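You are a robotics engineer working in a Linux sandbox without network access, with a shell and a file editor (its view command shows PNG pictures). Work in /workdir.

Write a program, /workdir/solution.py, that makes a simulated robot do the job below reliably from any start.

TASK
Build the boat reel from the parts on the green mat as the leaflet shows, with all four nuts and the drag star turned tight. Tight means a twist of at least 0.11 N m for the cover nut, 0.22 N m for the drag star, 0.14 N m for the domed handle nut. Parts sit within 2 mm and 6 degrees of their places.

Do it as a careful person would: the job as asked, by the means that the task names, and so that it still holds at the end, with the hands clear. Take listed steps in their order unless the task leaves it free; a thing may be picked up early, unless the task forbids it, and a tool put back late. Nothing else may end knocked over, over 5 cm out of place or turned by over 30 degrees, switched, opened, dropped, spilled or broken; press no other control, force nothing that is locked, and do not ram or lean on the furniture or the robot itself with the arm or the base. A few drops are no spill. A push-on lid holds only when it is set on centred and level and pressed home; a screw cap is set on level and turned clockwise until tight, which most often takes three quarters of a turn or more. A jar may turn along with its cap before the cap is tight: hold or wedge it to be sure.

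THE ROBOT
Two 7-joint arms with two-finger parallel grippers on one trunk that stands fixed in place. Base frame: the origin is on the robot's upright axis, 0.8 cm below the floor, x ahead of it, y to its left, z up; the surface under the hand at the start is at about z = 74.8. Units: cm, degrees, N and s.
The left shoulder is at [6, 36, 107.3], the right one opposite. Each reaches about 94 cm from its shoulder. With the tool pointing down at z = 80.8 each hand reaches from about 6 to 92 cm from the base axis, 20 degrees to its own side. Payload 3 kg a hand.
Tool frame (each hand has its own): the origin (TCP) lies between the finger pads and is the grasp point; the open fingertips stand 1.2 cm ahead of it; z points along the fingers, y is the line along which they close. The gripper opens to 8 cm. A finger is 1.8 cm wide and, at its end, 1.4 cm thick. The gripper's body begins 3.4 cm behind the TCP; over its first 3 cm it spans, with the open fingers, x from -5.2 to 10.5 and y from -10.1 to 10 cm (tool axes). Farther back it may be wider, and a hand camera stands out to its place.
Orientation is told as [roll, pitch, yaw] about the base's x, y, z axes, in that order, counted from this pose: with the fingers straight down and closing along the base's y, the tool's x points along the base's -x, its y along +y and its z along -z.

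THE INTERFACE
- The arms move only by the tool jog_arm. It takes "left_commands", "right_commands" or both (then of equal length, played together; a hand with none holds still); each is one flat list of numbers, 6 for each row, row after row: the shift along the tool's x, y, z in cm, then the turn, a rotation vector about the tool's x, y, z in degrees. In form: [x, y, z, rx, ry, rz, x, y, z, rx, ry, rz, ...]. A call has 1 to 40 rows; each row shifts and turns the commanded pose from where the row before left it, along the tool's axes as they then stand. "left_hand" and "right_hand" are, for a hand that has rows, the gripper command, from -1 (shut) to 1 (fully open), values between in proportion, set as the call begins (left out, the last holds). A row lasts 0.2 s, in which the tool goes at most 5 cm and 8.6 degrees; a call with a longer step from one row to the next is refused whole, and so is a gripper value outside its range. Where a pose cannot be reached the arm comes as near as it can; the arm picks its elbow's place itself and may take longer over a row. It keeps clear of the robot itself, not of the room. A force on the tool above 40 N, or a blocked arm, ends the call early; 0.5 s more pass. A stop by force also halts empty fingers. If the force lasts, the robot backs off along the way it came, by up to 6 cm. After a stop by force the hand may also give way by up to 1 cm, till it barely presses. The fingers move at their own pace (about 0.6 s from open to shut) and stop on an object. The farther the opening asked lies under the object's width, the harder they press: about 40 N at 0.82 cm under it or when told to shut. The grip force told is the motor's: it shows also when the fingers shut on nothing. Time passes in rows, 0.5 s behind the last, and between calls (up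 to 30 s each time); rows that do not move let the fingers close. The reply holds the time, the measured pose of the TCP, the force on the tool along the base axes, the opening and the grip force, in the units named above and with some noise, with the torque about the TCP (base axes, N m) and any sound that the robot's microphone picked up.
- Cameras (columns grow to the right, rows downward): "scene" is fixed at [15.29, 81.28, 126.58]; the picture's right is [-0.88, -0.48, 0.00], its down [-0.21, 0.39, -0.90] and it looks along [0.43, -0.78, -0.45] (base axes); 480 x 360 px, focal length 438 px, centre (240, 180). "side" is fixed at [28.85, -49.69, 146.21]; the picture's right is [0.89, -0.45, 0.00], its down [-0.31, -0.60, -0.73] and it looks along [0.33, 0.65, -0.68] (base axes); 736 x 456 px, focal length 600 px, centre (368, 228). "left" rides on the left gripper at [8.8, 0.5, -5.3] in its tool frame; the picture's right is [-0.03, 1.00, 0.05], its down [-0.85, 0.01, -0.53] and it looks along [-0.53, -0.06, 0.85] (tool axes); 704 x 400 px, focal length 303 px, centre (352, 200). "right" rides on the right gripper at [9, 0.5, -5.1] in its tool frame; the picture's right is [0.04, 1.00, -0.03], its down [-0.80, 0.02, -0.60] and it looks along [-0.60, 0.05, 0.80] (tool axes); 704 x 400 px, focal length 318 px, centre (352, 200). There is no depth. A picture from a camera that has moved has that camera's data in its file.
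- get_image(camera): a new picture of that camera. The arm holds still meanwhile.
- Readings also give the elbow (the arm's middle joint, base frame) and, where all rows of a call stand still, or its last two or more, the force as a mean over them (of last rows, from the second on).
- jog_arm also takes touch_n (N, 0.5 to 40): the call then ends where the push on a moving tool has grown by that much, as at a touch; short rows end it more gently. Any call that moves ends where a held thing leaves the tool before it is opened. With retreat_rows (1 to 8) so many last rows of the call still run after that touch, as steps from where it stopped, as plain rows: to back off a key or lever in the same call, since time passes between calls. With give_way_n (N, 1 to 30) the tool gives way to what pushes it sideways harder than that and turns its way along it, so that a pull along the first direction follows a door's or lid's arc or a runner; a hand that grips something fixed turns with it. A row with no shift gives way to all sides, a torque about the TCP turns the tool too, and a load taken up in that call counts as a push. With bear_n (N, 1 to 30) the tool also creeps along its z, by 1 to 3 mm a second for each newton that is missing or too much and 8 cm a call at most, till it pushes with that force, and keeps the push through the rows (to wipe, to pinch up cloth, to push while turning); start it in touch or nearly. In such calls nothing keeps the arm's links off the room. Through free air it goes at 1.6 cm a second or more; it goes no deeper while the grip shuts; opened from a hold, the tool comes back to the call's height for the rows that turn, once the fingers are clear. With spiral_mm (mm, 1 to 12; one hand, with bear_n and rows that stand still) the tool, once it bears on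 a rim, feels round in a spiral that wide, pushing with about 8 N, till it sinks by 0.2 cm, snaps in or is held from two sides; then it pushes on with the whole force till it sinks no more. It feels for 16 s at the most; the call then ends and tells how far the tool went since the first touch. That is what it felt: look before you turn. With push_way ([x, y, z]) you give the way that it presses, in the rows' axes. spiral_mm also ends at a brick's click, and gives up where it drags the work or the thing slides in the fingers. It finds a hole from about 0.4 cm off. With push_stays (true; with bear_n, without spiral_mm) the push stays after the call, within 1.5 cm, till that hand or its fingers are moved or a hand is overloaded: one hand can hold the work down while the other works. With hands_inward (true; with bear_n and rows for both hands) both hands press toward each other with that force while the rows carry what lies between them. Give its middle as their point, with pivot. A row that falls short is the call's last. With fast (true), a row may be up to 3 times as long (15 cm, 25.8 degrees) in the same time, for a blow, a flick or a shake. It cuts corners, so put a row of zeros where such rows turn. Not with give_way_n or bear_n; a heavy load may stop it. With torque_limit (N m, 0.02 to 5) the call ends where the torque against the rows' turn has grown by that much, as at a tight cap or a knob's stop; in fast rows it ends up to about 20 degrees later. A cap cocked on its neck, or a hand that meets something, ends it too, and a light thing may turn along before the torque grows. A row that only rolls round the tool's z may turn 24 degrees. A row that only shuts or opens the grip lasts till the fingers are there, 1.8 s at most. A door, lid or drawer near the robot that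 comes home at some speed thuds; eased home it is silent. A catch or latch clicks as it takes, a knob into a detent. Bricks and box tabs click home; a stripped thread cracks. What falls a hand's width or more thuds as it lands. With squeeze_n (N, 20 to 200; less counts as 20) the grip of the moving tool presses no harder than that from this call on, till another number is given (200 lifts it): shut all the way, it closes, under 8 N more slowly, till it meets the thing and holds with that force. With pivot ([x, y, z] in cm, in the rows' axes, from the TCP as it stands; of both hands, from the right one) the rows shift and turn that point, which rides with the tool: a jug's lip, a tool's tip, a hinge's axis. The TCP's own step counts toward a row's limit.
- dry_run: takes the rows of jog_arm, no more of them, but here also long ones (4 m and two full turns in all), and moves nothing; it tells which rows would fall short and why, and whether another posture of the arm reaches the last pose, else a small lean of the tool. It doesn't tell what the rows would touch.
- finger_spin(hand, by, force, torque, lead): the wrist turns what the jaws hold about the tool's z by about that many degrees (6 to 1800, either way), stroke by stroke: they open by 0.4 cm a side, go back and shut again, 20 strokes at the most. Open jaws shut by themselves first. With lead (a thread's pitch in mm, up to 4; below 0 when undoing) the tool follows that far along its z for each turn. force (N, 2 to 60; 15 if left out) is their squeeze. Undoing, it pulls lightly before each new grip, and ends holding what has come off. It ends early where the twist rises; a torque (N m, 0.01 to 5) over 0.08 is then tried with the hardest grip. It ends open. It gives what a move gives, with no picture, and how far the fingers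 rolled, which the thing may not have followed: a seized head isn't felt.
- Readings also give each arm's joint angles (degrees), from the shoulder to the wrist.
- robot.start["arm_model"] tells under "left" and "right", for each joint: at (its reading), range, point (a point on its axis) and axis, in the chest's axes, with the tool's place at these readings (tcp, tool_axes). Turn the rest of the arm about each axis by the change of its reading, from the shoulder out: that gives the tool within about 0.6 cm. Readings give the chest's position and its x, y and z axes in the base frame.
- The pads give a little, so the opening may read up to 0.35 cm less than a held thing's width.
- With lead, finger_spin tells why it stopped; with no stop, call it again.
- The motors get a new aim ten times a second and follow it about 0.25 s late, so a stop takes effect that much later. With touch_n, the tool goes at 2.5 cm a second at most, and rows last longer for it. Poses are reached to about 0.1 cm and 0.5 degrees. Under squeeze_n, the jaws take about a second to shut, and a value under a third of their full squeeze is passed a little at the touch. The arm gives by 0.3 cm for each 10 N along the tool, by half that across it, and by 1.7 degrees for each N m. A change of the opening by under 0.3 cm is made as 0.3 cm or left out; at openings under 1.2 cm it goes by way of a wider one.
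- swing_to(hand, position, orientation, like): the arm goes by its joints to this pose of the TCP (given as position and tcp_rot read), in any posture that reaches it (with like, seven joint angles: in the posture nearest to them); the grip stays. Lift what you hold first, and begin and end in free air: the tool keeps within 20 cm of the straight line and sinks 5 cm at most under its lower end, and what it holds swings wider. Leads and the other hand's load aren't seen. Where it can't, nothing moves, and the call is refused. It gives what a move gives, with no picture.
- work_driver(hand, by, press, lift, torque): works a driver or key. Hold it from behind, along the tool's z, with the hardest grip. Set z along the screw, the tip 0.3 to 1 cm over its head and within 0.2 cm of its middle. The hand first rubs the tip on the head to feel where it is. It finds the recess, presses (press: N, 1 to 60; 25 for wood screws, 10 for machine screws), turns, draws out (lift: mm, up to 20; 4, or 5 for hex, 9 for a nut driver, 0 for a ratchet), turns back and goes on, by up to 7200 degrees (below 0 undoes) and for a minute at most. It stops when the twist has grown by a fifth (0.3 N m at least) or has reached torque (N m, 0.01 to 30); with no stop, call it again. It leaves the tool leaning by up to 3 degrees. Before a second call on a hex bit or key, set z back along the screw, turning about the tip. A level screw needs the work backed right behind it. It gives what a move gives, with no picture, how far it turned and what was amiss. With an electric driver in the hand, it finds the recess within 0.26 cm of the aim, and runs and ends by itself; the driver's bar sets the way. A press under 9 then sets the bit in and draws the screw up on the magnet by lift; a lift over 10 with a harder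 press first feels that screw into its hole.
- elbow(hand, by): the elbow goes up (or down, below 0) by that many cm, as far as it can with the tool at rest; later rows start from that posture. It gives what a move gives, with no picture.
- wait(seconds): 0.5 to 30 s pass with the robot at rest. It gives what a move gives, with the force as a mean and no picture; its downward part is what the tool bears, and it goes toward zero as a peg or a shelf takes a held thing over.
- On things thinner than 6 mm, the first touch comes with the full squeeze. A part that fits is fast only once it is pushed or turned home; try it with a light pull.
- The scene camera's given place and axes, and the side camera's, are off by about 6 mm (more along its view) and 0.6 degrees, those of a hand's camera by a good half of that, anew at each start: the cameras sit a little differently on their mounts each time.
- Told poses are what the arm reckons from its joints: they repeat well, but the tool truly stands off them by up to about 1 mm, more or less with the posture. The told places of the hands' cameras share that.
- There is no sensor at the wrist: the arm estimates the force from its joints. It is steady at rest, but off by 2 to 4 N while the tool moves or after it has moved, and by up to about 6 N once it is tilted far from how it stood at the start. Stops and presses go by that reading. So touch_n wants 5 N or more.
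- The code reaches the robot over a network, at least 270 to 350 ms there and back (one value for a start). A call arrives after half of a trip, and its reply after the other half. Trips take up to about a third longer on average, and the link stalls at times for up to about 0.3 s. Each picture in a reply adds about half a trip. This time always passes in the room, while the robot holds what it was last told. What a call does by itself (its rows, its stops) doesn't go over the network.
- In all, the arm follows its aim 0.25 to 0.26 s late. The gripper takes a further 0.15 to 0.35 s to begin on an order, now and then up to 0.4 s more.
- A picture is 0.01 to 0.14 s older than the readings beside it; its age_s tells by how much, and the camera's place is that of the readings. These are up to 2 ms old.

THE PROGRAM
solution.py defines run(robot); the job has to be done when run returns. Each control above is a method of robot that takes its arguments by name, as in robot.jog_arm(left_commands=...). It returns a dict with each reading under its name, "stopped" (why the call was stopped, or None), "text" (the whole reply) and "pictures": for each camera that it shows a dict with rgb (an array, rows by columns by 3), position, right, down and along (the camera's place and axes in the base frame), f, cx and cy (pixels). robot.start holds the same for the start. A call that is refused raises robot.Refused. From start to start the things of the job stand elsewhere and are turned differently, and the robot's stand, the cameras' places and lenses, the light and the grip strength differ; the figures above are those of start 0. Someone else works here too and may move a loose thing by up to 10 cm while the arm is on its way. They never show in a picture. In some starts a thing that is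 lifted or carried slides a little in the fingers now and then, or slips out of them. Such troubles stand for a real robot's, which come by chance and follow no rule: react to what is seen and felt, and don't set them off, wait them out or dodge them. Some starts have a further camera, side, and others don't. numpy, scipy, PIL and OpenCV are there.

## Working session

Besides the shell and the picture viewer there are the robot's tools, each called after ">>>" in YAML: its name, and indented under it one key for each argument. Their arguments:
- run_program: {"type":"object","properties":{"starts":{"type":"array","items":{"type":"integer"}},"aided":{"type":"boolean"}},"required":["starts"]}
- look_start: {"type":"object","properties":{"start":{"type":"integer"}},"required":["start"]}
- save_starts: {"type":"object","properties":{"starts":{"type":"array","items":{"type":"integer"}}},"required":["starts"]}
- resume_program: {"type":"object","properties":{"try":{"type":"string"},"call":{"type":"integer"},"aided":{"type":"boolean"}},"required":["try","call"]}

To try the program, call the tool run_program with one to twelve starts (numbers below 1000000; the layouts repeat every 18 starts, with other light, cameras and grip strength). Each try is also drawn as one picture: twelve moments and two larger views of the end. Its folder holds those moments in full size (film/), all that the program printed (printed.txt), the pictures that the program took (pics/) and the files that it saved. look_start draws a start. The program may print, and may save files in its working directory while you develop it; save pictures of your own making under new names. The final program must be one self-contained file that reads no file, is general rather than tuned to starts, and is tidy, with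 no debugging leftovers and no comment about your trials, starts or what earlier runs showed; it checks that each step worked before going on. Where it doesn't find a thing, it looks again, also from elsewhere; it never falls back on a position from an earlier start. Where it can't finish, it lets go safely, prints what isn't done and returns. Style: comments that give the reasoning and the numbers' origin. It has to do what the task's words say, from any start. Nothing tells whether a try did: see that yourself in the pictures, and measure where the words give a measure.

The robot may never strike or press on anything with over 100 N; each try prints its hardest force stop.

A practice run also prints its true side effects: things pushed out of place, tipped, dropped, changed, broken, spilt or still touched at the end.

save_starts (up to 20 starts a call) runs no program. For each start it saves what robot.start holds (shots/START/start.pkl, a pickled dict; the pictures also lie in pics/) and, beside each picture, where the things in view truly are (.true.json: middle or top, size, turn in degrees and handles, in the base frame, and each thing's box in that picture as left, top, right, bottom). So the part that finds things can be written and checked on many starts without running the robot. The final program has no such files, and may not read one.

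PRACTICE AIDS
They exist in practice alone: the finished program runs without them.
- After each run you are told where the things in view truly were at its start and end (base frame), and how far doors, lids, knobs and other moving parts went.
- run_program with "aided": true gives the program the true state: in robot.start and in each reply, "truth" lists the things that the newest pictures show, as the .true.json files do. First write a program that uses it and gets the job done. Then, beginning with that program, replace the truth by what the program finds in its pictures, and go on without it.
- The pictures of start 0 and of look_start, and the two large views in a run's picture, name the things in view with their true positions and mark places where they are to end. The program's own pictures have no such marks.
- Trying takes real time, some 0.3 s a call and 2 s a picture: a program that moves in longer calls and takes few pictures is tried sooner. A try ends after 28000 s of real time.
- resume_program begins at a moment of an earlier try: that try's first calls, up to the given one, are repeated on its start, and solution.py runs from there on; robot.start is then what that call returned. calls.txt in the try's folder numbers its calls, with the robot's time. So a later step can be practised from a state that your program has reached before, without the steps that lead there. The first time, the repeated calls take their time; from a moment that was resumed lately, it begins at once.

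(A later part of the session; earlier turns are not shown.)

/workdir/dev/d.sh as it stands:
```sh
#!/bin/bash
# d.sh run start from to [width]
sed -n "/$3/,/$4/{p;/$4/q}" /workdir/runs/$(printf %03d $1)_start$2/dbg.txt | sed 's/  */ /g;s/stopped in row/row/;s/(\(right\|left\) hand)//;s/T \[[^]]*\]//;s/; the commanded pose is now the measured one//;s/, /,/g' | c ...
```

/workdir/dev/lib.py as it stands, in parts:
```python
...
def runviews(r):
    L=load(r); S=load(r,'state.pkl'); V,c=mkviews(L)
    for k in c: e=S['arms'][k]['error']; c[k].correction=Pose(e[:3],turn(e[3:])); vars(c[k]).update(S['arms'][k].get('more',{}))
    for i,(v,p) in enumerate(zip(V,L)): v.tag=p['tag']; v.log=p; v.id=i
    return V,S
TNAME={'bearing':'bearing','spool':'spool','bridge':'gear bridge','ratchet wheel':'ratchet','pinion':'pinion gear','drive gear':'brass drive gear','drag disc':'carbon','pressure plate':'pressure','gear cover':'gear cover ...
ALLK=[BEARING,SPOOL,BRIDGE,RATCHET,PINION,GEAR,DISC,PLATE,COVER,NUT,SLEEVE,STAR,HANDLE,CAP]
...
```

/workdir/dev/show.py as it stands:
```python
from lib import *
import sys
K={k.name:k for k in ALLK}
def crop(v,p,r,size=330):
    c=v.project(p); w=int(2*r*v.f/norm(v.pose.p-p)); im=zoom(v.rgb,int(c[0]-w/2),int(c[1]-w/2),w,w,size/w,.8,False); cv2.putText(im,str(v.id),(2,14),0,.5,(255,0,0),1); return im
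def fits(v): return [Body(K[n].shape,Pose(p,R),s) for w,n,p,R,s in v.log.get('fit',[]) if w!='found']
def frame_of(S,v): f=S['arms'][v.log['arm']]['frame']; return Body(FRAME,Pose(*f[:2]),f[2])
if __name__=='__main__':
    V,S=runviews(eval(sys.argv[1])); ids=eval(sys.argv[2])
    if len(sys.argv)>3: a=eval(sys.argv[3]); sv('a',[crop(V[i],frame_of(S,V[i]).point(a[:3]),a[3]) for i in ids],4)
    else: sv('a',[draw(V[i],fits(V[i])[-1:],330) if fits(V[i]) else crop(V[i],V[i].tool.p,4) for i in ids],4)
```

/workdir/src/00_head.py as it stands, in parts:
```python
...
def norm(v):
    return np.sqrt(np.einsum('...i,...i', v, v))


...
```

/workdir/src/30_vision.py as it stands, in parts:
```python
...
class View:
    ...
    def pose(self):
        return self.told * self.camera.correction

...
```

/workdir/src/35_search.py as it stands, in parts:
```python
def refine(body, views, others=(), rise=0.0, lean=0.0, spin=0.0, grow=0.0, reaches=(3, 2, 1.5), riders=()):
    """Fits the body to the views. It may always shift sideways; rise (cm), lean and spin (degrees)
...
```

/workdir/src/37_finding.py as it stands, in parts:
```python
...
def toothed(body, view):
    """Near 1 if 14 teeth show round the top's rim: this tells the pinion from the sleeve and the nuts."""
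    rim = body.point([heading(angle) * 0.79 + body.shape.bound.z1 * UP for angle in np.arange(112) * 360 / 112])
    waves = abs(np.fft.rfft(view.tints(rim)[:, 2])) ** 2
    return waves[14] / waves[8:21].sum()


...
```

```bash
cd /workdir/dev && cat > t_s.py <<'E'
from lib import *
from show import fits
import collections
D=collections.defaultdict(list)
for r in eval(sys.argv[1]):
    V,S=runviews(r)
    for v in V:
        F=[f for f in v.log.get('fit',[]) if f[0] in('gripped','held')]
        if not F: continue
        b=fits(v)[-1]; k=[k for k in ALLK if k.name==F[0][1]][0]
        f=b
        for _ in range(2): f=refine(f,[v],rise=.5,lean=3,spin=k.spin,reaches=(2,1.5,1.5))
        t=min([t for t in v.log['truth'] if TNAME[k.name] in t['name']] or [dict(centre=[0,0,0])],key=lambda t:norm(t['centre']-b.pose.p))
        e=((f.middle-t['centre'])*(1,1,0))@v.tool.R[:,0]
        D[k.name].append(('| ' if F[0][0]=='gripped' else '')+'%d'%round(100*e)); v.fields={}
for k,x in D.items(): print(k,' '.join(x))
E
python3 t_s.py "[(22,41),(22,42),(22,43)]"
```

```text
cover nut | 25 26 | 15 8 9 | 33 27 28 | 37 | 35 33 23 28 | 28 23 25 35 | 38 32 33 28 | 23 21 25 43 | -13 -12 | 2 11 | -29 -25 1 | -9 -25 -35 | -15 2 -4
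bearing | -10 -22 -15 | -27 -15 44 | -44 -31 23
spool | -9 -11 -7 | 6 4 3 | -3 -2 -6
bridge | -9 -7 -11 | 5 -4 -4 | -9 -7 -10
ratchet wheel | 6 -18 -8 | 8 6 0 | -8 -3 -8
pinion | 7 16 26 | 1 -35 33 3 | -4 -13 44 4 | 1 22 -35 -52 | 2 49 14 25 | -44 | -9 -20 4
drive gear | -13 -6 -9 | -11 -2 0
drag disc | -9 -1 -2 | 3 -8 -11
pressure plate | 10 -18 -26 | 11 -24 | 16 -37 -21
gear cover | -6 -10 -6 | 1 3 | -8 -7 -7
handle nut | -1 -18 | -13 -54 3
spacer sleeve | -22 -24 -29
drag star | 7 35 27
handle | 0 -2 -4
```

```bash
cd /workdir; dev/d.sh 22 43 "felt bearing (0" "placed" 190; grep -h "placed" runs/022_start4[12]/dbg.txt | sed 's/  */ /g'; cat dev/vw.py | head -12
```

```text
 felt bearing (0,0) [-0.04 -0.01 2.63] to 1.95 w 1.96
 [84] l {'bear_n': 20,'spiral_mm': 2.0,'push_way': [-0.0017453283658983092,0.005235955856592641,0.9999847691815926]} [65.28,2.16,77.12] [0.8,-0.6,-63.9] F [-0.8,1.0,0.5]  w 1.96 33.3 the lef
 felt bearing spiral [-0.01 0.01 2.15] to 2.35 w 1.96
 [85] l {'left_hand': -0.27} [65.27,2.16,77.12] [0.8,-0.6,-63.9] F [-0.8,0.9,-0.2]  w 2.97 0.1 
 [86] l [65.23,2.18,79.56] [0.8,-0.6,-63.9] F [-0.9,0.0,-0.8]  w 2.97 0.1 
 [87] l [65.33,2.12,87.68] [0.0,0.0,2.6] F [-0.3,-0.1,-0.7]  w 2.97 0.1 
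 [88] l {'left_hand': -1.0} [65.34,2.12,87.67] [0.0,0.0,2.6] F [-0.2,-0.1,-0.8]  w 0.0 26.6 
 [89] l {'touch_n': 8} [65.37,2.24,80.86] [0.1,0.0,2.6] F [-0.4,-1.0,2.1]  w 0.0 26.8 row 9 : TOUCH
pressed [0.04 0.08 3.16]
 [90] l [65.36,2.15,83.37] [0.0,0.0,2.5] F [0.8,-0.2,-0.8]  w 0.0 26.6 
 [91] l {'left_hand': -0.27} [65.34,2.15,83.39] [0.0,0.0,2.6] F [0.7,-0.2,-0.8]  w 2.9 0.1 
 [93] l [65.34,2.2,90.38] [0.0,0.0,2.6] F [-0.6,-0.8,0.9]  w 2.9 0.0 
 placed 31 bearing 0.89 rise -0.05 lean 1.6 err [-0.01 0.04 -0.03] t0
 placed 36 bearing 0.92 rise 0.05 lean 4.2 err [-0.09 0.12 -0.03] t4
 placed 44 spool 0.85 rise 0.16 lean 0.5 err [-0.09 0.02 -0.04] t0
 placed 52 bridge 0.86 rise 0.00 lean 0.3 err [-0.09 0.02 -0.07] t0
 placed 60 ratchet wheel 0.71 rise 0.05 lean 0.3 err [-0.1 0.05 -0.19] t0
 placed 68 pinion 0.13 rise 0.05 lean 1.0 err [ 0.04 -0.03 -0.15] t0
 placed 76 drive gear 0.52 rise 0.10 lean 3.7 err [ 0.02 -0.01 -0.06] t0
 placed 84 drag disc 0.88 rise -0.05 lean 1.7 err [ 0.02 0.09 -0.1 ] t0
 placed 92 pressure plate 0.70 rise -0.00 lean 1.5 err [ 0.02 -0.01 -0.11] t0
 placed 100 gear cover 0.79 rise 0.05 lean 0.0 err [ 0.04 0.07 -0.15] t0
 placed 108 cover nut 0.89 rise 0.05 lean 0.6 err [ 0.05 0.05 -0.05] t0
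 placed 46 bearing 0.92 rise -0.05 lean 1.4 err [-0.01 -0.05 -0.01] t0
 placed 54 spool 0.84 rise 0.10 lean 0.6 err [-0.01 -0.05 -0.01] t0
 placed 62 bridge 0.81 rise -0.00 lean 0.6 err [-0.01 -0.05 -0.08] t0
 placed 70 ratchet wheel 0.71 rise 0.05 lean 0.4 err [-0.02 -0.04 -0.09] t0
import pickle,numpy as np,cv2
np.set_printoptions(suppress=True,precision=3,linewidth=200)
def sv(n,ims,c):
    ims=list(ims)
    h=max(i.shape[0] for i in ims); w=max(i.shape[1] for i in ims)
    ims=[np.pad(i if i.ndim==3 else np.dstack([i]*3),((0,h-i.shape[0]),(0,w-i.shape[1]),(0,0))) for i in ims]
    while len(ims)%c: ims.append(ims[0]*0)
    cv2.imwrite('/workdir/v/'+n+'.png',np.vstack([np.hstack(ims[i:i+c]) for i in range(0,len(ims),c)])[...,::-1])
def zoom(im,x,y,w,h,s,g=0.8,ticks=True):
    im=np.pad(im,((400,400),(400,400),(0,0)))[400+y:400+y+h,400+x:400+x+w]
    o=cv2.resize((255*(im/255.)**g).astype('u1'),None,fx=s,fy=s,interpolation=cv2.INTER_CUBIC)
    if ticks:
```

```bash
cd /workdir/dev && python3 show.py "(22,41)" "[68,69,76,77]" && cat > t_s.py <<'E'
from lib import *
from show import fits
V,S=runviews((22,41))
for i in (62,63,64,65,66,67,68,69): print(i,'%.2f'%toothed(fits(V[i])[-1],V[i]),end='; ')
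E
python3 t_s.py
```

```text
62 0.89; 63 0.92; 64 0.94; 65 0.78; 66 0.02; 67 0.02; 68 0.23; 69 0.04; 
```

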